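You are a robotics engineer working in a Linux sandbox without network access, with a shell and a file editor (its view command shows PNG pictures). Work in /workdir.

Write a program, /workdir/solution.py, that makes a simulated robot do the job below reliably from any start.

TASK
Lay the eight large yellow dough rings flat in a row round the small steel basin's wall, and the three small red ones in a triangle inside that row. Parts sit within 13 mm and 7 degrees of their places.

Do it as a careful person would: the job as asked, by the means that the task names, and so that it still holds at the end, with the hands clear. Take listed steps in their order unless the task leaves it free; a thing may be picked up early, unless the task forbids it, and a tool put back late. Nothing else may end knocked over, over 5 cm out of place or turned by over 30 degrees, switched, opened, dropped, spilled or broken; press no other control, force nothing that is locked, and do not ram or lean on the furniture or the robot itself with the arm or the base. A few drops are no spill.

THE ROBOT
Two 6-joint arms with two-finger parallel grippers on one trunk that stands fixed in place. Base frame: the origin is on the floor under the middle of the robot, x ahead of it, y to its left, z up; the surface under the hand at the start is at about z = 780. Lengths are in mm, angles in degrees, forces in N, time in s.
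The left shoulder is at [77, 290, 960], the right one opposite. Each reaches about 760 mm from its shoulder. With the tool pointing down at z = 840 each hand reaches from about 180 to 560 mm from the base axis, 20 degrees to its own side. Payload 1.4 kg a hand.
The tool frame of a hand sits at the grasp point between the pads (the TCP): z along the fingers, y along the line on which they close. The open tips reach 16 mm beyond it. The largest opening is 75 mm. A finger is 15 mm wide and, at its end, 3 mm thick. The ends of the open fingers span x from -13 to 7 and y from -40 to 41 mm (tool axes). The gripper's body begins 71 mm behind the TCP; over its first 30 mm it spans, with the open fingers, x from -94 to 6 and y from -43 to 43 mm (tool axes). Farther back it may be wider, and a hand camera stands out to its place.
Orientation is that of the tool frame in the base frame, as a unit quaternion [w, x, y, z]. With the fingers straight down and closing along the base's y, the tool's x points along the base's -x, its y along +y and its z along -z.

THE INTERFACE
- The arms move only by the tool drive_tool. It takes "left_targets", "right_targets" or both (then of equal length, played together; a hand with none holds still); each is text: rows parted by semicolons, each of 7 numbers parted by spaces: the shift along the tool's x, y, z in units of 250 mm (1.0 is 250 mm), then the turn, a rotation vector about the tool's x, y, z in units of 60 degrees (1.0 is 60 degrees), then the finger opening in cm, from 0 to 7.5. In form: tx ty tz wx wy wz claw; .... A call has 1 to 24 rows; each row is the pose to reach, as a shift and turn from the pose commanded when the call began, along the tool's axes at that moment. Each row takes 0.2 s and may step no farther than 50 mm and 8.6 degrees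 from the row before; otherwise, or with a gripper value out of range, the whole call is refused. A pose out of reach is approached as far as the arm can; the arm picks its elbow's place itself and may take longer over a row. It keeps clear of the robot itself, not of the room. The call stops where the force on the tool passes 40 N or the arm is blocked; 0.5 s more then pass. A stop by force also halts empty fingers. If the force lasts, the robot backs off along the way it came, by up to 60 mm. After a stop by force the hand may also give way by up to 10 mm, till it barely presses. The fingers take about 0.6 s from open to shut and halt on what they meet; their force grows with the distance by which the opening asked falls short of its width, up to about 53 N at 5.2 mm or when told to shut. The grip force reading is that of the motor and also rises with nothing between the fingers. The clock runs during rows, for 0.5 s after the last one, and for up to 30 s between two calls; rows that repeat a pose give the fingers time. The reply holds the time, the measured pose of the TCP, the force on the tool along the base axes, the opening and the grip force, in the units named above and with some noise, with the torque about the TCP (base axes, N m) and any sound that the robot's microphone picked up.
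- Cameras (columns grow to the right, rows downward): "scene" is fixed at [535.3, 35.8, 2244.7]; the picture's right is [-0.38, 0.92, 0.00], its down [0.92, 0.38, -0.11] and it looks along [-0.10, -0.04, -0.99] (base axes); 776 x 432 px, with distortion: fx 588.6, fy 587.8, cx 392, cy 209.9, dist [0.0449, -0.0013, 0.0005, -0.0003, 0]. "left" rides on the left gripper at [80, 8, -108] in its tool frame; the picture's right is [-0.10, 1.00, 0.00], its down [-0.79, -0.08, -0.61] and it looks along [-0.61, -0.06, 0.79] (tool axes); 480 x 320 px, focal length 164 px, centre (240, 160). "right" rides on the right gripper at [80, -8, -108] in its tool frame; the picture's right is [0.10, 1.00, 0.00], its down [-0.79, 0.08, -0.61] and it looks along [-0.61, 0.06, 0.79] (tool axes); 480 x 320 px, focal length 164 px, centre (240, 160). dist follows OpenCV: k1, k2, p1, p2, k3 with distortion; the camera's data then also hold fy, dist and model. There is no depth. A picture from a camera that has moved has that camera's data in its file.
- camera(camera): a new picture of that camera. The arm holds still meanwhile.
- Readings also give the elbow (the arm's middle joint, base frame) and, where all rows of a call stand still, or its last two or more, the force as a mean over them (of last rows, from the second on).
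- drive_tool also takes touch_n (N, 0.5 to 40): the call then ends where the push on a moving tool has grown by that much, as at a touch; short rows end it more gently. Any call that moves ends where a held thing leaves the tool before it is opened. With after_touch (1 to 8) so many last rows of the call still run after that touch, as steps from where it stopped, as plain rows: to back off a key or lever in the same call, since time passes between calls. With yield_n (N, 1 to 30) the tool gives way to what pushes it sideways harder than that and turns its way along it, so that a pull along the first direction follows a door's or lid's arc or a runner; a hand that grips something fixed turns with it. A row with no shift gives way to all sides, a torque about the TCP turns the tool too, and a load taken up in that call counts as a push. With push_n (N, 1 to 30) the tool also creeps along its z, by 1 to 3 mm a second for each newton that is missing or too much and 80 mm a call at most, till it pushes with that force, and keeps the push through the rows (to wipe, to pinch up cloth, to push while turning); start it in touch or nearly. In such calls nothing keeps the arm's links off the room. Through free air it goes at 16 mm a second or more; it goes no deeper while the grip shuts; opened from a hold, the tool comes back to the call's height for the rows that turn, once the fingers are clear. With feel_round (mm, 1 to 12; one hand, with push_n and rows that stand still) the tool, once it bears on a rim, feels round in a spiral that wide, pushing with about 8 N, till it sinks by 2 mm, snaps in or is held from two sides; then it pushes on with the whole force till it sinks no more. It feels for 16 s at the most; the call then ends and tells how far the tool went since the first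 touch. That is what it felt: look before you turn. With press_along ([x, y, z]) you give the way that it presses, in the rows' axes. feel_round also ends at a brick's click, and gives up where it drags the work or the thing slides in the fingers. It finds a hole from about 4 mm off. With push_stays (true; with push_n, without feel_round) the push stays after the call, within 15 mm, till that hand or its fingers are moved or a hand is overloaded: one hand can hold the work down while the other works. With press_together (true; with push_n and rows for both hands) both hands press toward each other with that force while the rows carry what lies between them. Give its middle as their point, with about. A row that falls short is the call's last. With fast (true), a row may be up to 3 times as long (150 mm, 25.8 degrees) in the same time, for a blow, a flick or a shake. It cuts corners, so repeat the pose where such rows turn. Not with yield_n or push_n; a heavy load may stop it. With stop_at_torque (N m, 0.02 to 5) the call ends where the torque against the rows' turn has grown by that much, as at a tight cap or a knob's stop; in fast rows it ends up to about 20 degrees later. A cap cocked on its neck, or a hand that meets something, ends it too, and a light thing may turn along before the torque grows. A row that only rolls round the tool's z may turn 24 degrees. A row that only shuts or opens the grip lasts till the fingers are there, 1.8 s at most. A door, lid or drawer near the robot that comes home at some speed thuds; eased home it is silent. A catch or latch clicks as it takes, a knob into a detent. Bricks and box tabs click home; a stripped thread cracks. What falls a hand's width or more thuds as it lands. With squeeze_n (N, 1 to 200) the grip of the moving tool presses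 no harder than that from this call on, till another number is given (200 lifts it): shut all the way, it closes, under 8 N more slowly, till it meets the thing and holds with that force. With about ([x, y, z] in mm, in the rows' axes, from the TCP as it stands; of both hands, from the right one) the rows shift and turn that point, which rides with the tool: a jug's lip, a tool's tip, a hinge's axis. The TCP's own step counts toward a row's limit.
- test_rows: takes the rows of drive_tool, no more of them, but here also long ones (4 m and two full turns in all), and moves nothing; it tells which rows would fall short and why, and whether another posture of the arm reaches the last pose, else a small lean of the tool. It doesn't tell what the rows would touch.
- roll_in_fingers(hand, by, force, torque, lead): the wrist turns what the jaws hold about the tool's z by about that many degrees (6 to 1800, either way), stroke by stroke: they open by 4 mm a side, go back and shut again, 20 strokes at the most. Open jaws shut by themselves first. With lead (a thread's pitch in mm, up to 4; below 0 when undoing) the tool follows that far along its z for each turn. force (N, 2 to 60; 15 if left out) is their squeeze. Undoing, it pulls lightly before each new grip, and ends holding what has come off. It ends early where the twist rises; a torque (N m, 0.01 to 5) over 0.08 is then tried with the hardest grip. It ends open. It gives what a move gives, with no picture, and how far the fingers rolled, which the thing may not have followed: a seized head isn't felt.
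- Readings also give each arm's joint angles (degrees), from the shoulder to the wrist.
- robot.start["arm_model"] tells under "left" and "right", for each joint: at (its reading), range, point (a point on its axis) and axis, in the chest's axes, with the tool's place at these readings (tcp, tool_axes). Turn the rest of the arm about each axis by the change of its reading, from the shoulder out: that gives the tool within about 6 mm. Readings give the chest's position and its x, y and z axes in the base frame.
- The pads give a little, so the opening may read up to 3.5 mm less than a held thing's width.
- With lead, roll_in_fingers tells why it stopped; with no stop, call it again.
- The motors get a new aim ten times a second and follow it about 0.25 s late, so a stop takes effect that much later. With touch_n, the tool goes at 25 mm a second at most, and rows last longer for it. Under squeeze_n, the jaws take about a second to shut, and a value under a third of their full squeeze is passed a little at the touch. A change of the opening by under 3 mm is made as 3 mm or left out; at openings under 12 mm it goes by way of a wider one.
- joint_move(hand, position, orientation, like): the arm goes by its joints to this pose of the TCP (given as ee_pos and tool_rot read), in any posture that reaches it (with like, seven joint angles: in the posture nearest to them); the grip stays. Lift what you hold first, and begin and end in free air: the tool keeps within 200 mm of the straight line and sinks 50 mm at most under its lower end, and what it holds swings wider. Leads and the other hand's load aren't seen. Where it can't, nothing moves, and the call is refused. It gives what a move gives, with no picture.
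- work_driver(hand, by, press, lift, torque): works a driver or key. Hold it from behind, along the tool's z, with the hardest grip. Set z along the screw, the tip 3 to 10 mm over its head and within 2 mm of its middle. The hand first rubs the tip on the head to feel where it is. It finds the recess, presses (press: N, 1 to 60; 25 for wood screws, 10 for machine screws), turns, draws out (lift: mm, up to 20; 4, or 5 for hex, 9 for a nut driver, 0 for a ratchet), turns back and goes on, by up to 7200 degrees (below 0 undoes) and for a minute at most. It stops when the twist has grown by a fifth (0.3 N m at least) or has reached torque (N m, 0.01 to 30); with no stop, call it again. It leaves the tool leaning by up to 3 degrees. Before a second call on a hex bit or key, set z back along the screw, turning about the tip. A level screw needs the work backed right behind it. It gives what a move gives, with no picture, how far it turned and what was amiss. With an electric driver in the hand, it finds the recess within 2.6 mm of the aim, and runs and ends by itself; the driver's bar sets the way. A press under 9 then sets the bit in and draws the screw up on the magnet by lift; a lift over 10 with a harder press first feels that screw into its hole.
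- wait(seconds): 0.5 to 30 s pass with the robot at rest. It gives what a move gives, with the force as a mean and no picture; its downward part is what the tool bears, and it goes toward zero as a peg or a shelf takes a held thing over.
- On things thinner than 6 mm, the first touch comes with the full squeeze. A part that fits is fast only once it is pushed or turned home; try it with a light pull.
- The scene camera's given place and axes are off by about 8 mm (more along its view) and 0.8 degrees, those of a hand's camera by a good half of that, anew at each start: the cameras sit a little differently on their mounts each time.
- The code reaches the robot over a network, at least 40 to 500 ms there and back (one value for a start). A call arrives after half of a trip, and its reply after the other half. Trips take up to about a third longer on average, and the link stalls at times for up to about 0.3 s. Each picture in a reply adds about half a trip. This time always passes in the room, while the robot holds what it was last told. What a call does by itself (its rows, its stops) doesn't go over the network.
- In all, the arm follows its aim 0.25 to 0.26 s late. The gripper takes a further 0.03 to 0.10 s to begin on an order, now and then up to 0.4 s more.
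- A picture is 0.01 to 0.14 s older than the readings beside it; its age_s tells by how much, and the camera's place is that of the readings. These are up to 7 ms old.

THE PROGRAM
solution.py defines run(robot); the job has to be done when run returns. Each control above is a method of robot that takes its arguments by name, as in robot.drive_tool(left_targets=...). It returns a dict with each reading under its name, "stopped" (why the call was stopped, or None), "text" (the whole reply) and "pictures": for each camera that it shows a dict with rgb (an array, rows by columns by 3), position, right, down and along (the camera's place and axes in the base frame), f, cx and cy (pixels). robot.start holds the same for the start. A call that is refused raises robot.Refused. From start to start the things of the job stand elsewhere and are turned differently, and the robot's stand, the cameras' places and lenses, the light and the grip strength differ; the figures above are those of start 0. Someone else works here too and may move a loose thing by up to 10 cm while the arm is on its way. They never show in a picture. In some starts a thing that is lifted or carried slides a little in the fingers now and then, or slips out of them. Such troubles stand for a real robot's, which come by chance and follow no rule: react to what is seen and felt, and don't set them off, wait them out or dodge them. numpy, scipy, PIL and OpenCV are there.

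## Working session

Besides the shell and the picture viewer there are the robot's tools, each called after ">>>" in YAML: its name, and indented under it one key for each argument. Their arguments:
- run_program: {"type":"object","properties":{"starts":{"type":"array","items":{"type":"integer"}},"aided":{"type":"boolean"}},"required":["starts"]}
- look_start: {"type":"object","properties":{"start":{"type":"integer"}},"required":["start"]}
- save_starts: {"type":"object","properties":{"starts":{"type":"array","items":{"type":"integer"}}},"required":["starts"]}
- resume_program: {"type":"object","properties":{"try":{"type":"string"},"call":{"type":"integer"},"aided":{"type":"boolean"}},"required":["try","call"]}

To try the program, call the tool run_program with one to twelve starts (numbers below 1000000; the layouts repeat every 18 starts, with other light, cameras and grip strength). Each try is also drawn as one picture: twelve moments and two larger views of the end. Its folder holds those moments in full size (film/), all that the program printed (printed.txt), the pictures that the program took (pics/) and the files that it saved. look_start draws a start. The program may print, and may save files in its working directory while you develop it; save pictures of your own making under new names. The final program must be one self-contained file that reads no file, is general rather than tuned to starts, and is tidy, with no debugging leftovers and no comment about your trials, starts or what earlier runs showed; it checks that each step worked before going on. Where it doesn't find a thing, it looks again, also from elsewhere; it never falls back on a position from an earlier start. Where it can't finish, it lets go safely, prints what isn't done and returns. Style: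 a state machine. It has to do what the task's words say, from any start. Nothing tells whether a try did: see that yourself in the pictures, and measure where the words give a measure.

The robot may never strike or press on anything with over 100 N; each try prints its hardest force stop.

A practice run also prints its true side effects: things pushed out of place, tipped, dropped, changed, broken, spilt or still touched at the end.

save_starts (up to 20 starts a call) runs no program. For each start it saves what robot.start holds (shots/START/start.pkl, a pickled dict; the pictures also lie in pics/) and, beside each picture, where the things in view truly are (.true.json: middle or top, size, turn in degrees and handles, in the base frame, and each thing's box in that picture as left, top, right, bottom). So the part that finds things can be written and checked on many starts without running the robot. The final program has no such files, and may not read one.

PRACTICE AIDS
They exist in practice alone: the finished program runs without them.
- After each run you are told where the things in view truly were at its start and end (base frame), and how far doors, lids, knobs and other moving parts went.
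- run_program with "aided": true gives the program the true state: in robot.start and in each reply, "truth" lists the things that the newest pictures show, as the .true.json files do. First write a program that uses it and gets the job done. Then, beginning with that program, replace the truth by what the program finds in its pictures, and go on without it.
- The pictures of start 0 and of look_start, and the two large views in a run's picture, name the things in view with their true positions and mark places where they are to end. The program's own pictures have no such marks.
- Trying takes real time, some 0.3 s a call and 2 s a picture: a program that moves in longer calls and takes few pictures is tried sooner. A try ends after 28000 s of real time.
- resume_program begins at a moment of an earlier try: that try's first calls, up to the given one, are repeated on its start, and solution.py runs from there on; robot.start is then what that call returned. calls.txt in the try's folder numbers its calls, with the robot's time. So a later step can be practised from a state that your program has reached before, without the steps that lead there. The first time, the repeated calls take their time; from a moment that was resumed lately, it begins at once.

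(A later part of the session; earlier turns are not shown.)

```bash
cd /workdir/dev; cat p0*.py p1*.py
```

```text
"""Lay eight yellow dough rings round the basin's wall and three red ones inside them.

The job is a state machine that looks afresh before every transfer:

    SURVEY -> CALIBRATE -> SURVEY -> DECIDE -> APPROACH -> GRASP -> CARRY -> LAY
           -> SURVEY -> DECIDE -> ... -> SURVEY -> DECIDE -> FINISH

DECIDE may also call for SLIDE, which draws a far basin nearer and pushes it back at the
end, for INSPECT, which checks doubtful rings from close by, or for SEARCH, which looks
for rings that the scene camera doesn't show.  RECOVER follows any stop.

The scene camera tells what lies where; the hand cameras guide each grasp and each
setting down.  A ring is held across its width, too lightly to dent it.  Where the hand
that reaches a ring does not reach its place, it lays it down within reach of the other.

Lengths are in mm and angles in degrees, in the base frame unless said otherwise.
"""
from collections import Counter
from contextlib import suppress
from copy import copy
from dataclasses import dataclass, field, replace
from enum import Enum

import cv2
import numpy as np
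from scipy import ndimage
from scipy.optimize import least_squares
from scipy.spatial.transform import Rotation

# The things of the job.
TABLE_Z = 780.0
BOARD_Z = 792.0
FLOOR_Z = 784.0                               # the basin's floor
FLOOR_RADIUS = 103.0
RIM_Z, RIM_RADIUS, RIM_TUBE = 815.0, 119.0, 2.5
TUBE = 5.0                                    # radius of the strand of dough
RADIUS = {"yellow": 21.7, "red": 13.7}        # of the circle that the strand follows
COUNT = {"yellow": 8, "red": 3}
PATTERN = {"yellow": 75.0, "red": 25.5}       # from the basin's middle to the rings' middles
GRIP = {"yellow": 50.3, "red": 35.3}          # the opening that holds a ring with about 1 N
FLAT = {"yellow": 10.0, "red": 16.0}          # a ring that seems to lean less than this lies flat
TOLERANCE = 8.0                               # a ring farther than this from its place is laid anew

# The hand, in its tool frame.
TIP_Z = 16.0
FINGER_Z = np.r_[TIP_Z:-25:-4, -32, -42, -52]                 # where a finger's sections are taken
FINGER_BACK = np.minimum(-2.5 - 1.05 * (TIP_Z - FINGER_Z), -5)
FINGER_FRONT = np.minimum(5 + 0.4 * (TIP_Z - FINGER_Z), 7)
FINGER_THICKNESS = np.interp(FINGER_Z, [-52, -37, -22, -11, 16], [24, 15, 7.5, 5.5, 3])
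FINGERTIP = np.array([3.5, 1.7, TIP_Z])       # the corner that the camera sees; y from the pad
PINCH_X = -1.0                                # where the pads meet a ring
BODY = ((-94, 7), (-43, 43), (-110, -71))
WRIST = ((-90, 0), (-45, 45), (-200, -150))
CAMERA = ((62, 98), (-23, 23), (-125, -92))

# What the robot keeps apart by itself: two balls round the hand, its mounting plate and an arm's base.
BALLS, BALL_RADII = np.array([(-18.0, 0.0, -92.0), (65.0, 0.0, -138.0)]), np.array([72.0, 32.0])
PLATE = np.array([163.0, 440.0, 871.0])       # its upper front corner
BASE_RADIUS = 55.0

UP = np.array([0.0, 0.0, 1.0])
DOWNWARD = np.diag([-1.0, 1.0, -1.0])         # the tool's axes with the fingers straight down


# ---------------------------------------------------------------------------- geometry

def norm(v):
    return np.linalg.norm(v, axis=-1)


def unit(v):
    return v / np.maximum(norm(v), 1e-9)[..., None]


def turn(vector):
    """The rotation matrices of rotation vectors (radians)."""
    return Rotation.from_rotvec(np.array(vector, float)).as_matrix()


def turn_vector(matrix):
    return Rotation.from_matrix(matrix).as_rotvec()


def about(axis, degrees):
    """Rotations by the given angles about axis 0, 1 or 2."""
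    return turn(np.multiply.outer(np.radians(degrees), np.eye(3)[axis]))


def heading(degrees):
    """Level unit vectors."""
    a = np.radians(degrees)
    return np.stack([np.cos(a), np.sin(a), np.zeros_like(a)], -1)


def bearing(v):
    return np.degrees(np.arctan2(v[..., 1], v[..., 0]))


def angle_between(a, b):
    return np.degrees(np.arccos(np.clip(np.sum(a * b, -1), -1, 1)))


def apart(a, b):
    """The level distance between points."""
    return norm((a - b)[..., :2])


def at_height(point, z):
    return np.array([point[0], point[1], z])


def spokes(normal, count):
    """Unit vectors spread evenly round a normal."""
    first = unit(np.cross(normal, [0.6, 0.8, 0.0]))
    a = np.arange(count) * 2 * np.pi / count
    return np.outer(np.cos(a), first) + np.outer(np.sin(a), np.cross(normal, first))


def corners(box):
    return np.stack(np.meshgrid(*box), -1).reshape(-1, 3).astype(float)


def lattice(box):
    """Points spread through a box."""
    return corners([np.linspace(low, high, 3) for low, high in box])


def finger(opening, side):
    """Points round one finger (side -1 or 1): six for each section, from the tip up."""
    x = np.repeat(np.linspace(FINGER_BACK, FINGER_FRONT, 3, axis=1), 2, axis=1)
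    y = side * (opening / 2 + np.outer(FINGER_THICKNESS, [0, 1] * 3))
    return np.stack(np.broadcast_arrays(x, y, FINGER_Z[:, None]), -1)


def fingertips(opening):
    return np.vstack([finger(opening, side)[0] for side in (-1, 1)])


def shrink(vector, by):
    """What is left of a vector beyond a dead zone."""
    return unit(vector) * max(norm(vector) - by, 0)


def excess(value, scale):
    """A cost that grows as the square of a positive value."""
    return (np.maximum(value, 0) / scale) ** 2


@dataclass(eq=False)
class Ring:
    kind: str
    centre: np.ndarray
    normal: np.ndarray = field(default_factory=UP.copy)
    quality: float = 0.0                      # the share of its visible outline that was found
    sightings: list = field(default_factory=list)     # (view, centre in that view)
    examined: bool = False                    # a hand camera has measured how it lies
    guessed: bool = False                     # the latest scene picture doesn't show it
    faulty: bool = False                      # it rests on another ring or on the wall
    tries: int = 0
    failed: list = field(default_factory=list)        # the camera's sides in the tries that failed

    @property
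    def radius(self):
        return RADIUS[self.kind]

    @property
    def width(self):
        return 2 * (self.radius + TUBE)

    @property
    def tilt(self):
        return float(angle_between(self.normal, UP))

    def carried(self, position, rotation):
        """From the frame of a tool at this pose to the base frame."""
        return Ring(self.kind, position + rotation @ self.centre, rotation @ self.normal)

    def in_tool(self, position, rotation):
        return self.carried(-position @ rotation, rotation.T)

    def distance(self, points):
        """From points to the ring's surface."""
        d = points - self.centre
        along = d @ self.normal
        across = np.sqrt(np.maximum(np.sum(d * d, -1) - along ** 2, 0))
        return np.hypot(across - self.radius, along) - TUBE


# ---------------------------------------------------------------------------- pictures

class View:
    """A picture with its camera's pose and the colour maps that the fits work on."""

    def __init__(self, picture):
        self.position = np.array(picture["position"], float)
        axes = np.array([picture["right"], picture["down"], picture["along"]], float).T
        self.axes = Rotation.from_matrix(axes).as_matrix()
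        self.focal = np.array([picture["f"], picture.get("fy", picture["f"])])
        self.middle = np.array([picture["cx"], picture["cy"]]) - 0.5
        self.lens = np.array(picture.get("dist", np.zeros(5)), float)
        self.rgb = cv2.GaussianBlur(picture["rgb"].astype(np.float32), (0, 0), 0.7)
        r, g, b = self.rgb.transpose(2, 0, 1)
        self.yellowness = (g - b) / (g + 25)
        self.redness = (r - g) / (r + g + 25)
        cloth = (self.yellowness > 0.27) & (abs(self.redness) < 0.09) & (g > 60)
        self.cloth, self.cloth_chroma, tinge = 0.41, 80.0, 14.0
        if cloth.sum() > 2000:
            self.cloth, self.cloth_chroma, tinge = (np.median(image[cloth]) for image in (self.yellowness, g - b, r - g))
        red_chroma = (r - g - tinge) / self.cloth_chroma      # unlike the redness, bright cloth doesn't swamp it
        not_red = np.clip((0.26 - self.redness) / 0.08, 0, 1)
        self.maps = {                         # each runs from 0 off the thing to 1 on it
            "yellow": np.clip((self.yellowness - self.cloth - 0.03) / 0.16, 0, 1) * not_red,
            "red": np.clip(np.maximum((self.redness - 0.26) / 0.2, (red_chroma - 0.3) / 0.5), 0, 1),
            "steel": np.clip((self.cloth - 0.06 - self.yellowness) / (self.cloth - 0.12), 0, 1),
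        }

    def project(self, points):
        local = (points - self.position) @ self.axes
        u = local[..., :2] / np.maximum(local[..., 2:], 1.0)
        if self.lens.any():
            k1, k2, p1, p2, k3 = self.lens
            x, y = u[..., 0], u[..., 1]
            r2 = x * x + y * y
            k = 1 + r2 * (k1 + r2 * (k2 + r2 * k3))
            u = np.stack([x * k + 2 * p1 * x * y + p2 * (r2 + 2 * x * x),
                          y * k + 2 * p2 * x * y + p1 * (r2 + 2 * y * y)], -1)
        return u * self.focal + self.middle

    def pixels_per_mm(self, point):
        return self.focal[0] / max((point - self.position) @ self.axes[:, 2], 20.0)

    def sample(self, image, pixels):
        """Values of an image at pixels; NaN outside the picture and where it is hidden."""
        return ndimage.map_coordinates(image, [pixels[..., 1], pixels[..., 0]], order=1, cval=np.nan)

    def hull(self, points, margin):
        """The pixels in the convex hull of these points, and within a margin round it."""
        mask = np.zeros(self.rgb.shape[:2], np.uint8)
        pixels = np.clip(self.project(points.reshape(-1, 3)), -5000, 5000)
        cv2.fillConvexPoly(mask, cv2.convexHull(np.int32(np.round(pixels))), 1)
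        return cv2.dilate(mask, np.ones((2 * margin + 1,) * 2, np.uint8)) > 0

    def hide(self, points, margin=2):
        """Leave the hull of these points out of all fits."""
        hidden = self.hull(points, margin)
        for image in self.maps.values():
            image[hidden] = np.nan

    def allow_for_glare(self, rim):
        """Inside the basin, where glare makes them pale, tell the rings by any strong colour."""
        inside = self.hull(rim + (RIM_RADIUS - 8) * spokes(UP, 36), 0)
        r, g, b = self.rgb.transpose(2, 0, 1)
        for kind, chroma in (("yellow", g - b - np.maximum(r - g - 30, 0)), ("red", r - g)):
            strong = np.clip((chroma / self.cloth_chroma - 0.4) / 0.4, 0, 1)
            self.maps[kind] = np.maximum(self.maps[kind], inside * strong)

    def unsquashed(self, centre, axis, ratio):
        """The view in which a thing that is squashed along an axis has its own shape again."""
        squash = np.eye(3) + (ratio - 1) * np.outer(axis, axis)
        view = copy(self)
        view.position, view.axes = centre + np.linalg.solve(squash, self.position - centre), squash @ self.axes
        return view


class Grid:
    """A level grid of cells on which pictures are seen from straight above."""
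    CELL = 2.0

    def __init__(self, low, high):
        self.low = np.array(low[:2], float)
        x, y = (np.arange(a, b, self.CELL) for a, b in zip(low[:2], high[:2]))
        self.xy = np.stack(np.meshgrid(x, y, indexing="ij"), -1)

    def resample(self, view, image, z):
        points = np.dstack([self.xy, np.full(self.xy.shape[:2], z)])
        return view.sample(image, view.project(points))

    def band_mean(self, values, inner, outer):
        """Round each cell: the mean of the seen values in an annulus, and the share seen."""
        n = int(outer / self.CELL) + 1
        r = self.CELL * np.hypot(*np.mgrid[-n:n + 1, -n:n + 1])
        kernel = ((r >= inner) & (r <= outer)).astype(np.float32)
        total, seen = (cv2.filter2D(a.astype(np.float32), -1, kernel / kernel.sum(),
                                    borderType=cv2.BORDER_CONSTANT)
                       for a in (np.nan_to_num(values), np.isfinite(values)))
        return total / np.maximum(seen, 0.05), seen

    def peaks(self, score, least, spacing):
        """The places of the local maxima, best first."""
        size = 2 * int(spacing / self.CELL) + 1
        top = (score >= ndimage.maximum_filter(score, size)) & (score > least)
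        return self.xy[top][np.argsort(-score[top])]

    def look_up(self, values, points):
        cell = np.round((points[..., :2] - self.low) / self.CELL).astype(int)
        cell = np.clip(cell, 0, np.array(values.shape) - 1)
        return values[cell[..., 0], cell[..., 1]]


WORKSPACE = ((140.0, -740.0), (860.0, 760.0))


def outline(eye, centre, normal, radius, tube, count):
    """Points on a torus's outer, then inner outline, with their outward and lengthwise directions."""
    out = spokes(normal, count)
    strand, along = centre + radius * out, np.cross(normal, out)
    side = unit(np.cross(strand - eye, along)) * np.sign((eye - centre) @ normal)
    return (np.vstack([strand + tube * side, strand - tube * side]),
            np.vstack([side, -side]), np.vstack([along, along]), strand)


def trace_edges(view, kind, centre, normal, reach):
    """Search up to reach pixels across a modelled outline for the edge in the picture.

    Returns the outline's points, the edge's offsets from them (pixels, outward), how a
    shift of each point changes its offset, which edges were found and which were in view.
    """
    shape = (RIM_RADIUS, RIM_TUBE, 120) if kind == "steel" else (RADIUS[kind], TUBE, 40)
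    points, outward, along, strand = outline(view.position, centre, normal, *shape)
    rays = unit(points - view.position)
    if kind == "steel":
        visible = np.arange(len(points)) < len(strand)
    else:
        visible = norm(np.cross(rays[:, None], strand - view.position)).min(1) > TUBE - 0.4
    visible &= (points - view.position) @ view.axes[:, 2] > 25
    pixels = view.project(points)
    slopes = np.stack([(view.project(points + 0.1 * e) - pixels) / 0.1 for e in np.eye(3)], -1)
    tangent = unit(np.einsum("nij,nj->ni", slopes, along))
    across = np.column_stack([tangent[:, 1], -tangent[:, 0]])
    across *= np.sign(np.einsum("ni,nij,nj->n", across, slopes, outward))[:, None]

    steps = np.arange(-reach - 1.5, reach + 1.6, 0.5)
    profile = view.sample(view.maps[kind], pixels[:, None] + steps[:, None] * across[:, None])
    visible &= np.isfinite(profile[:, abs(steps) < 1.6]).all(1)
    fall = np.nan_to_num(profile[:, :-4] - profile[:, 4:])
    steps = steps[2:-2]
    best = np.argmax((fall * (1 - 0.3 * (steps / reach) ** 2))[:, 1:-1], 1) + 1
    a, b, c = (fall[np.arange(len(fall)), best + i] for i in (-1, 0, 1))
    found = visible & (b > 0.25)
    if kind != "steel":                       # against its own colour a ring shows no edge
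        visible &= found | (profile < 0.6).any(1)
    offsets = steps[best] + np.clip(0.25 * (a - c) / np.minimum(a - 2 * b + c, -1e-3), -0.75, 0.75)
    return points, offsets, np.einsum("ni,nij->nj", across, slopes), found, visible


def fit_outline(kind, sightings, normal, spread, tilt_spread, capture=4.0):
    """Fit one normal, and a centre for each (view, centre) sighting, to the edges seen.

    spread (mm; along x, y, z) and tilt_spread tell how well the guess is known, capture
    how far off its outline may be.  Returns the centres, the normal, and for each
    sighting the share of the visible outline that fits and the share that is visible.
    """
    views = [view for view, _ in sightings]
    guess = np.array([centre for _, centre in sightings], float)
    centres, first_normal, count = guess.copy(), normal, len(views)
    swell = np.zeros(count)                   # blur makes an outline seem wider, in pixels
    stiffness = np.r_[np.tile(np.r_[1 / np.asarray(spread, float), 2.0], count),
                      np.full(3, 1 / np.radians(tilt_spread))] ** 2
    for part in (1.0, 0.8, 0.6, 0.4, 0.3, 0.3, 0.3):
        error = np.r_[np.column_stack([guess - centres, -swell]).ravel(), np.cross(normal, first_normal)]
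        matrix, pull = np.diag(stiffness), stiffness * error
        quality, seen = [], []
        for i, view in enumerate(views):
            scale = view.pixels_per_mm(centres[i])
            reach = max(1.5, np.ceil(2 * part * capture * scale) / 2)
            points, offsets, slopes, found, visible = trace_edges(view, kind, centres[i], normal, reach)
            misfit = offsets - swell[i]
            rows = np.zeros((len(points), len(pull)))
            rows[:, 4 * i:4 * i + 3], rows[:, 4 * i + 3] = slopes, 1.0
            rows[:, -3:] = np.cross(points - centres[i], slopes)
            weights = found / (1 + (misfit / (0.35 * reach)) ** 2)
            matrix += rows.T @ (rows * weights[:, None])
            pull += rows.T @ (misfit * weights)
            fits = found * np.exp(-(misfit / (0.6 + 0.4 * scale)) ** 2)
            quality.append(fits.sum() / max(visible.sum(), 1))
            seen.append(visible.mean() * (2 if kind == "steel" else 1))
        step = np.linalg.solve(matrix, pull)
        centres += step[:-3].reshape(count, 4)[:, :3]
        swell += step[3:-3:4]
        normal = turn(step[-3:]) @ normal
    return centres, normal, quality, seen


def leanings(normal):
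    """A normal and others that lean from it by up to 45 degrees."""
    leant = [np.cos(a) * normal + np.sin(a) * spokes(normal, n)
             for a, n in ((np.radians(15), 6), (np.radians(30), 10), (np.radians(45), 14))]
    return np.vstack([normal, *leant])


def likely_poses(view, kind, centre, normal, search):
    """Coarse search round a guess: the best few (centre, normal) with unlike normals."""
    steps = np.linspace(-search, search, 2 * int(search / 2.5) + 1)
    axes = spokes(normal, 4)[:2]
    shifts = np.stack(np.meshgrid(steps, steps), -1).reshape(-1, 2) @ axes
    moved = (view.project(centre + shifts) - view.project(centre))[:, None]
    poses = []
    for leant in leanings(normal):
        flanks, _, _, strand = outline(view.position, centre, leant, RADIUS[kind], TUBE + 4, 20)
        values = view.sample(view.maps[kind], view.project(np.vstack([strand, flanks])) + moved)
        on, outside, inside = np.split(values, 3, axis=1)
        contrast = on - 0.4 * outside - 0.6 * inside
        score = np.nansum(contrast, 1) / np.maximum(np.isfinite(contrast).sum(1), 11)
        poses.append((score.max(), centre + shifts[np.argmax(score)], leant))
    poses.sort(key=lambda pose: -pose[0])
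    chosen = []
    for score, place, leant in poses:
        if score > max(0.2, 0.7 * poses[0][0]) and all(angle_between(leant, n) > 25 for _, n in chosen):
            chosen.append((place, leant))
    return chosen[:3]


def locate_ring(view, guess, search, spread, tilt_spread):
    """The ring near a guess, fitted to this view and to the guess's earlier sightings, or None."""
    best, best_score = None, 0.0
    for centre, normal in likely_poses(view, guess.kind, guess.centre, guess.normal, search):
        sightings = [(view, centre)] + guess.sightings
        centres, normal, quality, seen = fit_outline(guess.kind, sightings, normal, spread, tilt_spread)
        turned = angle_between(normal, guess.normal)      # one view fits two ways of leaning alike
        score = np.mean(quality) - 0.002 * turned
        if quality[0] > 0.5 and seen[0] > 0.35 and turned < min(3 * tilt_spread + 20, 55) and score > best_score:
            fitted = [(v, c) for (v, _), c in zip(sightings, centres)]
            best, best_score = Ring(guess.kind, centres[0], normal, quality[0], fitted), score
    return best


def find_rings(view, grid, resting, spread, tilt_spread):
    """All rings on a part of the table, the surest first; resting(kind, point) tells how one would lie."""
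    rings = []
    for kind, radius in RADIUS.items():
        values = grid.resample(view, view.maps[kind], TABLE_Z + 12)
        on, seen = grid.band_mean(values, radius - 4, radius + 4)
        hole, _ = grid.band_mean(values, 0, radius - 8)
        labels, count = ndimage.label(values > 0.5)
        blobs = [grid.xy[labels == label] for label in range(1, count + 1)]
        blobs = [cells for cells in blobs if 0.3 < len(cells) * grid.CELL ** 2 / (4 * np.pi * radius * TUBE) < 1.8]
        found = []
        for seed in [*grid.peaks((on - hole) * (seen > 0.4), 0.25, 12), *(cells.mean(0) for cells in blobs)]:
            guess = resting(kind, seed)
            if all(apart(guess.centre, ring.centre) > 10 for ring in found):
                found += filter(None, [locate_ring(view, guess, 7.5, spread, tilt_spread)])
        for cells in blobs:                   # from afar, a leaning ring may show no hole
            guess = resting(kind, cells.mean(0))
            if (view.pixels_per_mm(guess.centre) * (radius - TUBE) < 5
                    and abs(norm(cells - cells.mean(0)).max() - radius - TUBE) < 5):
                found.append(guess)
        for ring in sorted(found, key=lambda ring: -ring.quality):
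            if all(other.kind != kind or apart(ring.centre, other.centre) > 10 for other in rings):
                rings.append(ring)
    return rings


def locate_basin(view, guess, spread, tilt_spread=0.7, captures=(10.0,)):
    """The basin's rim near a guess of its middle, or None; its quality is the share of it that was found."""
    centre, normal = guess, UP
    for capture in captures:
        (centre,), normal, (fitting,), (seen,) = fit_outline("steel", [(view, centre)], normal, spread, tilt_spread, capture)
    return Ring("steel", centre, normal, fitting * seen) if fitting > 0.45 and fitting * seen > 0.1 else None


def find_basin(view, grid, spread, tilt_spread=0.7):
    """The basin's rim anywhere on a part of the table, if much of it is in view; else None."""
    values = grid.resample(view, view.maps["steel"], RIM_Z)
    edge = RIM_RADIUS + RIM_TUBE
    wall, seen = grid.band_mean(values, edge - 9, edge - 2)
    around, _ = grid.band_mean(values, edge + 2, edge + 9)
    seeds = grid.peaks((wall - around) * (seen > 0.4), 0.25, 20)[:3]
    rims = (locate_basin(view, at_height(seed, RIM_Z), spread, tilt_spread, (20.0, 8.0)) for seed in seeds)
    return max((rim for rim in rims if rim and rim.quality > 0.35), key=lambda rim: rim.quality, default=None)


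def find_fingertip(view, bare, point):
    """The direction to the fingertip near a point, or None; bare shows what is behind it."""
    left, top = np.round(view.project(point)).astype(int) - (20, 16)
    window = np.s_[top:top + 38, left:left + 41]
    front, back = (v.rgb[window][..., :2].mean(-1) for v in (view, bare))
    contrast = back - np.percentile(front[-8:], 15)
    cover = np.clip(((back - front) / np.maximum(contrast, 10) - 0.15) / 0.7, 0, 1)
    labels, _ = ndimage.label(cover > 0.5)
    if not labels[-12:].any():
        return None
    cover *= ndimage.binary_dilation(labels == np.bincount(labels[-12:].ravel())[1:].argmax() + 1, iterations=3)
    width = cover.sum(1)
    row = int(np.argmax(width >= 1.8))        # half the width of the blunt end, whatever the blur
    if not 3 <= row < 30:
        return None
    column = np.average(np.arange(41), weights=cover[row - 1:row + 2].sum(0))
    if contrast[row - 3:row + 5, max(int(column) - 4, 0):int(column) + 6].min() < 25:
        return None
    pixel = (left + column, top + row - (width[row] - 1.8) / (width[row] - width[row - 1]))
    return unit(view.axes @ np.r_[(pixel - view.middle) / view.focal, 1])
```

```bash
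cd /workdir/dev; cat p2*.py
```

```text
# ---------------------------------------------------------------------------- the arms

JOINTS = [0, 1, 3, 4, 5, 6]                   # of the seven readings; the third is a dummy
ELBOW, ROLL = 2, 5
TRAVEL_Z = 842.0                              # fingertips and rings pass over the basin from here up
ASKED_STEP, STEP = 2.1, 2.8                   # the fingers' shortest step: as it is asked for, and as it is made
FELT = 0.45                                   # N: the least squeeze that tells of a ring
TOUCH = 2.0                                   # N: a push that ends a careful move
SIZE_TRUST = {"steel": 0.6, "yellow": 0.55, "red": 0.18}      # in the distance that a thing's size tells of


class Stopped(Exception):
    """The robot ended a move early."""


class Slipping(Stopped):
    """The robot took the held thing for lost; a light grip may set that off, too."""


class Touch(Stopped):
    """A careful move has met something."""


def posture(azimuth, pitch, yaw, roll):
    """The tool's axes for the angles of the arm's plane and of the wrist."""
    return about(2, azimuth) @ about(1, pitch) @ about(0, yaw) @ about(2, roll) @ DOWNWARD


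def wrist_angles(azimuth, rotation):
    """The inverse of posture: pitch, yaw and roll."""
    m = about(2, -azimuth) @ rotation @ DOWNWARD
    return np.degrees([np.arctan2(m[..., 0, 2], m[..., 2, 2]), -np.arcsin(np.clip(m[..., 1, 2], -1, 1)),
                       np.arctan2(m[..., 1, 0], m[..., 1, 1])])


def upward(rotation):
    """The steepest way up that keeps a ring midway between the fingers."""
    return unit(UP - rotation[:, 1] * rotation[2, 1])


def phasor(degrees):
    return np.exp(1j * np.radians(degrees))


class Kinematics:
    """An arm that swings about the vertical, pitches thrice, yaws and rolls.

    Points in the arm's plane are complex numbers: height + 1j * distance from the base.
    """

    def __init__(self, start, side):
        model = start["arm_model"][side]
        chest, origin = np.array(start["chest axes"]), np.array(start["chest position"])
        points = np.array(model["point"])[JOINTS] @ chest + origin
        axes = np.array(model["axis"])[JOINTS] @ chest
        tool = Rotation.from_matrix((np.array(model["tool_axes"]) @ chest).T).as_matrix()
        wrist = points[5] + axes[5] * ((points[4] - points[5]) @ axes[5])
        outward = unit(np.cross(axes[1], UP))
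        self.base = at_height(points[0], 0.0)
        self.wrist = (wrist - np.array(model["tcp"]) @ chest - origin) @ tool
        chain = (np.vstack([points[1:4], wrist]) - self.base) @ (UP + 1j * outward)
        upper, fore, link = np.diff(chain)
        pitch, yaw, roll = wrist_angles(bearing(outward), tool)
        self.shoulder, self.upper, self.fore = chain[0], abs(upper), abs(fore)
        self.link = link / phasor(pitch)
        # The angles of the plane, the links and the wrist are gearing @ joints + zero.
        self.gearing = np.diag(np.sign([axes[0] @ UP, 1, 1, 1, axes[4] @ outward, axes[5] @ UP]))
        self.gearing[[2, 3, 3], [1, 1, 2]] = 1
        angles = np.r_[bearing(outward), np.angle([upper, fore], deg=True), pitch, yaw, roll]
        self.zero = angles - self.gearing @ np.array(model["at"])[JOINTS]
        self.limits = np.array(model["range"])[JOINTS].T
        self.limits[0, ELBOW] = self.zero[1] - self.zero[2] + 7       # just short of straight

    def forward(self, joints):
        azimuth, upper, fore, pitch, yaw, roll = (joints @ self.gearing.T + self.zero).T
        rotation = posture(azimuth, pitch, yaw, roll)
        wrist = self.shoulder + self.upper * phasor(upper) + self.fore * phasor(fore) + self.link * phasor(pitch)
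        place = self.base + heading(azimuth) * wrist.imag[..., None] + UP * wrist.real[..., None]
        return place - rotation @ self.wrist, rotation

    def inverse(self, position, rotation, least_bend=0.0):
        """The joints for tool poses; out of reach, the arm points at them with the least bend."""
        wrist = position + rotation @ self.wrist - self.base
        azimuth = bearing(wrist)
        pitch, yaw, roll = wrist_angles(azimuth, rotation)
        span = wrist[..., 2] + 1j * norm(wrist[..., :2]) - self.shoulder - self.link * phasor(pitch)
        cosine = (abs(span) ** 2 - self.upper ** 2 - self.fore ** 2) / (2 * self.upper * self.fore)
        bend = np.maximum(np.degrees(np.arccos(np.clip(cosine, -1, 1))), least_bend)
        upper = np.angle(span / (self.upper + self.fore * phasor(bend)), deg=True)
        return self.joints_for(np.stack([azimuth, upper, upper + bend, pitch, yaw, roll], -1))

    def joints_for(self, angles):
        return (angles - self.zero) @ np.linalg.inv(self.gearing).T

    def outreach(self, joints):
        """How far the wrist is held out from the shoulder."""
        _, upper, fore, *_ = self.gearing @ joints + self.zero
        return (self.upper * phasor(upper) + self.fore * phasor(fore)).imag

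    def margins(self, joints):
        return np.minimum(joints - self.limits[0], self.limits[1] - joints)

    def room(self, joints):
        """The gap between the hand and the robot's own body."""
        position, rotation = self.forward(joints)
        balls = position[..., None, :] + BALLS @ rotation.swapaxes(-1, -2)
        to_plate, to_base = norm(np.maximum(abs(balls) - PLATE, 0)), apart(balls, self.base) - BASE_RADIUS
        return (np.minimum(to_plate, to_base) - BALL_RADII).min(-1)

    def between(self, first, last):
        """Joints that ease the tool from one pose to another, straight in height and radius."""
        (start, end), turns = self.forward(np.array([first, last]))
        angle = max(np.degrees(norm(turn_vector(turns[0].T @ turns[1]))), abs(last - first)[[0, ROLL]].max())
        count = int(np.ceil(max(norm(end - start) / 26, angle / 5))) + 1
        part = 0.5 - 0.5 * np.cos(np.pi * np.arange(1, count + 1) / count)
        plain = first + np.outer(part, last - first)
        ends = np.array([(bearing(p - self.base), apart(p, self.base), p[2]) for p in (start, end)])
        azimuth, radius, height = (ends[0] + np.outer(part, ends[1] - ends[0])).T
        places = self.base + heading(azimuth) * radius[:, None] + np.outer(height, UP)
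        exact = self.inverse(places, self.forward(plain)[1])
        return np.where((self.margins(exact) > 0).all(1)[:, None], exact, plain)


class Arm:
    """An arm with its hand and camera, corrected for joint friction and for crooked readings."""
    FRICTION = np.array([0.5, 0.37, 1.0, 1.13, 0.9, 0.82])    # by how much a moving motor trails its aim
    SAG = np.array([0.0, 0.0, 0.21, 0.0, 0.0, 0.0])           # and by how much its load drags it on
    PER_MM = np.outer([0.0033, 0.0007], np.eye(6)[1])         # both grow with the arm's outreach
    PLAY = np.array([0.2, 0.06, 0.04, 0.08, 0.1, 0.05])       # by how much a link trails its motor
    SPREAD = np.array([2.5, 2.5, 2.5, 2.5, 2.5, 3.0, 25.0, 25.0, 4.0])    # of offsets and shift

    def __init__(self, robot, side, arms):
        self.robot, self.side, self.arms = robot, side, arms
        self.kinematics = Kinematics(robot.start, side)
        self.aim = self.motors(robot.start)   # the joints of the commanded pose
        self.read(robot.start)
        self.opening = min(self.width, 75.0)
        self.forget()
        view = View(robot.start["pictures"][side])
        position, rotation = self.pose()
        self.mount = self.given_mount = (view.position - position) @ rotation
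        self.mount_axes = rotation.T @ view.axes
        self.tip_rays = {-1: [], 1: []}       # from the camera to each fingertip, in the tool frame
        self.parked = False
        self.gripped = self.held = None       # the ring in the tool frame: as taken, and as last seen

    # Poses

    def motors(self, reply):
        rotation = Rotation.from_quat(np.roll(reply[self.side + "_tool_rot"], -1)).as_matrix()
        return self.kinematics.inverse(np.array(reply[self.side + "_ee_pos"]), rotation)

    def settle(self, motors):
        self.joints = motors - self.PLAY * np.clip((self.aim - motors) / 0.15, -1, 1)

    def read(self, reply):
        self.settle(self.motors(reply))
        self.width = reply[self.side + "_gripper_width"]
        self.squeeze = reply[self.side + "_gripper_force"]
        if reply["stopped"]:                  # then both arms are told to stay where they are
            for arm in self.arms:
                arm.aim = arm.motors(reply)
            reason = reply["stopped"]
            raise (Slipping if "left the tool" in reason else Touch if "as was asked" in reason else Stopped)(reason)

    def pose(self):
        position, rotation = self.kinematics.forward(self.joints + self.offsets)
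        return position + self.shift, rotation

    def solve(self, position, rotation):
        return self.kinematics.inverse(position - self.shift, rotation, 12.0) - self.offsets

    def strain(self, position, rotation):
        """A cost for poses near the end of the arm's reach or near the robot's body; infinite beyond."""
        joints = self.solve(position, rotation)
        margins, room = self.kinematics.margins(joints), self.kinematics.room(joints)
        cost = excess([10, 10, 28, 10, 10, 10] - margins, np.array([5, 5, 8, 5, 5, 8])).sum(-1) + excess(25 - room, 8)
        return np.where((margins > [4, 4, 12, 3, 4, 4]).all(-1) & (room > 10), cost, np.inf)

    def overhang(self, rotation):
        """How far the fingertips, or the ring that they hold, reach below the TCP."""
        lowest = (fingertips(self.opening) @ rotation[2]).min()
        if self.held:
            ring = self.held.carried(np.zeros(3), rotation)
            lowest = min(lowest, ring.centre[2] - ring.radius * norm(ring.normal[:2]) - TUBE)
        return -lowest

    def over(self, place, rotation, gap):
        """Where the TCP is when the held ring hangs over a place, with this gap under all."""
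        return at_height(place - rotation @ self.held.centre, place[2] - TUBE + gap + self.overhang(rotation))

    def tucked(self, azimuth):
        """Joints with the hand drawn in high above the table."""
        return self.kinematics.joints_for(np.array([azimuth, 8.0, 84.0, 0.0, 0.0, 0.0]))

    def azimuth(self, joints):
        return (self.kinematics.gearing @ joints + self.kinematics.zero)[0]

    # Moves

    def lag(self, joints, way):
        """How far the aims have to be ahead of joints that turn this way (signs)."""
        friction, sag = [self.FRICTION, self.SAG] + self.PER_MM * self.kinematics.outreach(joints)
        return way * (friction + self.PLAY) - sag

    def drive(self, aims, openings, **options):
        """Give the robot a row for each aim (joints) and opening."""
        openings = np.broadcast_to(openings, len(aims))
        for i in range(0, len(aims), 24):
            origin, frame = self.kinematics.forward(self.aim)
            positions, rotations = self.kinematics.forward(np.array(aims[i:i + 24]))
            rows = np.column_stack([(positions - origin) @ frame / 250,
                                    np.degrees(turn_vector(frame.T @ rotations)) / 60, openings[i:i + 24] / 10])
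            text = "; ".join(" ".join(f"{value:.6f}" for value in row) for row in rows)
            reply = self.robot.drive_tool(**{self.side + "_targets": text}, **options)
            self.aim, self.opening = aims[i:i + 24][-1], openings[i:i + 24][-1]
            self.read(reply)
            if "out of reach" in reply["text"]:       # the robot has then set the commanded pose back
                motors = self.motors(reply)
                self.aim = motors + np.clip(self.aim - motors, self.lag(motors, -1), self.lag(motors, 1))
                break

    def glide(self, aims, stride=46.0, **options):
        """Pass through the aims in rows of at most this stride, and come to rest."""
        rows = []
        for first, last in zip([self.aim, *aims], aims):
            (start, end), turns = self.kinematics.forward(np.array([first, last]))
            angle = np.degrees(norm(turn_vector(turns[0].T @ turns[1])))
            rows.extend(np.linspace(first, last, int(max(norm(end - start) / stride, angle / 8)) + 2)[1:])
        self.drive(rows + [rows[-1]] * 2, self.opening, **options)

    def lead(self, path):
        """The aims that lead each joint along a path by as much as it trails."""
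        aims, aim, reached, way = [], self.aim, self.joints, np.zeros(6, int)
        for joints in path:
            moving = abs(joints - reached) > 0.08
            new_way = np.where(moving, np.sign(joints - reached), way).astype(int)
            if (new_way != way).any() and not way.all():      # take up the slack before setting off
                aim = np.where(new_way != way, reached + self.lag(reached, new_way), aim)
                aims.append(aim)
            aim = np.where(moving, joints + self.lag(joints, new_way), aim)
            aims.append(aim)
            reached, way = np.where(moving, joints, reached), new_way
        return aims

    def follow(self, goals, stride=46.0):
        """Move through the goals (joints); whether a slip was real is left to the next look."""
        for _ in range(8):
            path = [self.joints]
            for goal in np.clip(goals, *self.kinematics.limits):
                path.extend(self.kinematics.between(path[-1], goal))
            with suppress(Slipping):
                self.glide(self.lead(path[1:]), stride)
                break
        reached, wanted = self.kinematics.forward(np.array([self.joints, path[-1]]))[0]
        if norm(wanted - reached) > 25:
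            raise Stopped("the hand fell short of its goal")

    def travel(self, position, rotation):
        """Go to a pose at travelling height, from another such pose or from the parking place."""
        goal = self.solve(position, rotation)
        goals = [self.tucked(self.azimuth(goal)), goal] if self.parked else [goal]
        self.parked = False
        self.follow(goals)

    def hover(self, position, rotation):
        self.travel(at_height(position, TRAVEL_Z + self.overhang(rotation)), rotation)

    def descent(self, position, rotation):
        """Joints for a lower pose, pitched a little if that spares the shoulder and elbow from turning back."""
        pitches = np.arange(-3, 3.1, 0.25)
        axis = heading(self.azimuth(self.joints) + 90)
        goals = self.solve(position, turn(np.outer(np.radians(pitches), axis)) @ rotation)
        onward = (goals - self.joints)[:, 1:4] * (1, 1, -1)
        cost = excess(abs(pitches), 1.5) + excess((0.7, 1.2, 1.0) - onward, np.array([0.5, 1.0, 1.0])).sum(1)
        return np.clip(goals[np.argmin(cost)], *self.kinematics.limits)

    def lower(self, position, rotation):
        self.follow([self.descent(position, rotation)])

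    def touch_down(self, position, rotation, beyond):
        """Creep down to a pose and a little beyond, then cease to push; tells whether the hand met something."""
        end, stopped_at = position - beyond * upward(rotation), np.inf
        for _ in range(4):
            aims = self.lead([self.descent(end, rotation)])
            try:
                self.glide(aims[:1])          # taking up the slack would pass for a touch
                self.glide(aims[-1:], 2.5, touch_n=TOUCH)
            except (Touch, Slipping):
                height = self.pose()[0][2]
                dbg("    stop at %.1f" % (height - position[2]))  #DBG
                if height < position[2] + 4 or height > stopped_at - 1:
                    break
                stopped_at = height
            else:
                with suppress(Slipping):
                    self.glide([self.joints + self.lag(self.joints, 0)])
                break
        return self.pose()[0][2] > end[2] + 2.5

    def rise(self):
        """Go straight up to travelling height."""
        position, rotation = self.pose()
        self.follow([self.solve(at_height(position, max(position[2], TRAVEL_Z + self.overhang(rotation))), rotation)])

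    def park(self):
        """Swing out of the scene camera's view; the move by joints also sets the commanded pose anew."""
        if self.parked:
            return
        self.follow([self.tucked(self.azimuth(self.joints))])
        goal = self.tucked(75.0 * np.sign(self.kinematics.base[1]))
        position, rotation = self.kinematics.forward(goal)
        reply = self.robot.joint_move(hand=self.side, position=position.tolist(),
                                      orientation=np.roll(Rotation.from_matrix(rotation).as_quat(), 1).tolist(),
                                      like=np.insert(goal, 2, 0.0).tolist())
        self.aim = goal
        self.read(reply)
        self.parked = True

    # The fingers

    def open(self, opening):
        with suppress(Slipping):
            self.drive([self.aim], opening)
        dbg("    fingers %.1f -> %.1f / %.1f" % (opening, self.width, self.squeeze))  #DBG

    def take(self, ring, grip):
        """Close on a ring (in the tool frame) in short steps: longer ones overshoot and dent it."""
        self.open(grip + 2 * STEP)
        for _ in range(3):
            if self.width > grip + STEP / 2:
                self.open(self.width - ASKED_STEP)
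        self.opening = self.width
        self.gripped = self.held = ring

    def let_go(self, opening):
        self.gripped = self.held = None
        self.open(opening)
        self.rise()

    # The camera

    def look(self):
        """A picture, posed in the table's frame, with the hand itself masked."""
        view = View(self.robot.camera(camera=self.side)["pictures"][self.side])
        rotation = view.axes @ self.mount_axes.T
        self.settle(self.kinematics.inverse(view.position - rotation @ self.given_mount, rotation))
        position, rotation = self.pose()
        view.position, view.axes = position + rotation @ self.mount, rotation @ self.mount_axes
        parts = [corners(((-30, 9), np.array([-1, 1]) * max(48, self.width / 2 + 28), (-100, -66)))]
        for side in (-1, 1):
            parts += [finger(self.width, side)[:11], finger(self.width, side)[10:]]
        for part in parts:
            view.hide(position + part @ rotation.T)
        return view

    def check_held(self, view):
        """See how the ring now sits in the fingers, and mask it; tells whether it is seen or felt."""
        position, rotation = self.pose()
        guess = self.gripped.carried(position, rotation)
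        round_again = view.unsquashed(guess.centre, rotation[:, 1], self.width / (guess.width + 0.6))
        seen = locate_ring(round_again, guess, 10.0, (4, 4, 2), 10.0)
        dbg_held(self, self.gripped, seen)  #DBG
        found = seen and norm(seen.centre - guess.centre) < 18 and abs((seen.centre - position) @ rotation[:, 1]) < 3.5
        if found and seen.quality > 0.6:
            seen = seen.in_tool(position, rotation)
            shift, ray = seen.centre - self.gripped.centre, unit(seen.centre - self.mount)
            along = ray * (shift @ ray)       # this shows only in the ring's size
            pivot = shrink(np.cross(self.gripped.normal, seen.normal) * (0, 1, 0), np.radians(5))
            self.held = Ring(seen.kind, seen.centre - along + shrink(along, 2), turn(pivot) @ self.gripped.normal)
        ring = self.held.carried(position, rotation)
        around = spokes(ring.normal, 24)
        coloured = view.sample(view.maps[ring.kind], view.project(ring.centre + ring.radius * around)) > 0.5
        view.hide(ring.centre + ring.width / 2 * around, 4)
        return found or coloured.mean() > 0.2 or self.squeeze > FELT

    @staticmethod
    def wide_tip(side):
        return (FINGERTIP + (0, 37.5, 0)) * (1, side, 1)

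    def sight_fingertips(self, wide):
        """Find the fingertips in a picture taken wide open, against one taken nearly shut."""
        self.open(12.0)
        narrow = self.look()
        position, rotation = self.pose()
        for side, rays in self.tip_rays.items():
            ray = find_fingertip(wide, narrow, position + rotation @ self.wide_tip(side))
            if ray is not None:
                rays.append(ray @ rotation)

    def fit_mount(self):
        """Place the camera on the hand where the rays to both fingertips meet."""
        matrix, pull = np.eye(3) / 400, self.given_mount / 400
        for side, rays in self.tip_rays.items():
            if rays:
                ray = unit(np.median(rays, 0))
                across = np.eye(3) - np.outer(ray, ray)
                matrix, pull = matrix + across, pull + across @ self.wide_tip(side)
        self.mount = np.linalg.solve(matrix, pull)

    def knows_fingertips(self):
        """Whether most sightings of each fingertip, and at least two, agree."""
        return all(rays and np.sum(angle_between(unit(np.median(rays, 0)), np.array(rays)) < 0.3) >= 2
                   for rays in self.tip_rays.values())

    def note(self, view, seen, place):
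        """Remember that what the view shows as seen (a ring or the rim) lies at place on the table."""
        point = (seen.centre - view.position) @ view.axes
        distance, along = norm(point), np.outer(unit(point), unit(point))
        sideways, lengthways = 1.5 + distance / 300, 1 + distance ** 2 / (18000 * SIZE_TRUST[seen.kind])
        self.landmarks.append((self.joints, point, (np.eye(3) - along) / sideways + along / lengthways, place.copy()))

    def note_level(self, view, rim, place):
        """Remember that the rim, which the view shows as a whole, is level: its axis runs straight up."""
        point = (rim.centre + 3000 * rim.normal - view.position) @ view.axes
        self.landmarks.append((self.joints, point, np.eye(3) / (3000 * np.radians(0.45)), place + 3000 * UP))

    def note_touch(self, height):
        """Remember that the lower fingertip stands on a surface of this height."""
        position, rotation = self.pose()
        tips = fingertips(self.width)
        tip, up = tips[np.argmin(tips @ rotation[2])], rotation[2] @ self.mount_axes
        self.landmarks.append((self.joints, (tip - self.mount) @ self.mount_axes, np.outer(up, up) / 1.2,
                               at_height(position + rotation @ tip, height)))

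    def anchor(self, view, seen, place):
        """Shift the arm's frame, till the next refit, so that what is seen comes to lie at place."""
        ray, shift = seen.centre - view.position, place - seen.centre
        shift -= ray * (1 - SIZE_TRUST[seen.kind]) * shift[2] / ray[2]
        self.shift, view.position = self.shift + shift, view.position + shift

    def forget(self):
        self.offsets, self.shift = np.zeros(6), np.zeros(3)       # from the readings to the table
        self.landmarks = []                   # (joints, point in the camera's frame, weights, place on the table)

    def refit(self):
        """Fit the joints' offsets and the shift to all landmarks."""
        if not self.landmarks:
            return
        joints, points, weights, places = map(np.array, zip(*self.landmarks))

        def misfits(x):
            position, rotation = self.kinematics.forward(joints + x[:6])
            in_tool = np.einsum("ni,nij->nj", places - position - x[6:], rotation)
            error = (in_tool - self.mount) @ self.mount_axes - points
            return np.r_[np.einsum("nij,nj->ni", weights, error).ravel(), x / self.SPREAD]

        fit = least_squares(misfits, np.r_[self.offsets, self.shift], loss="soft_l1", x_scale=self.SPREAD)
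        self.offsets, self.shift = fit.x[:6], fit.x[6:]
```

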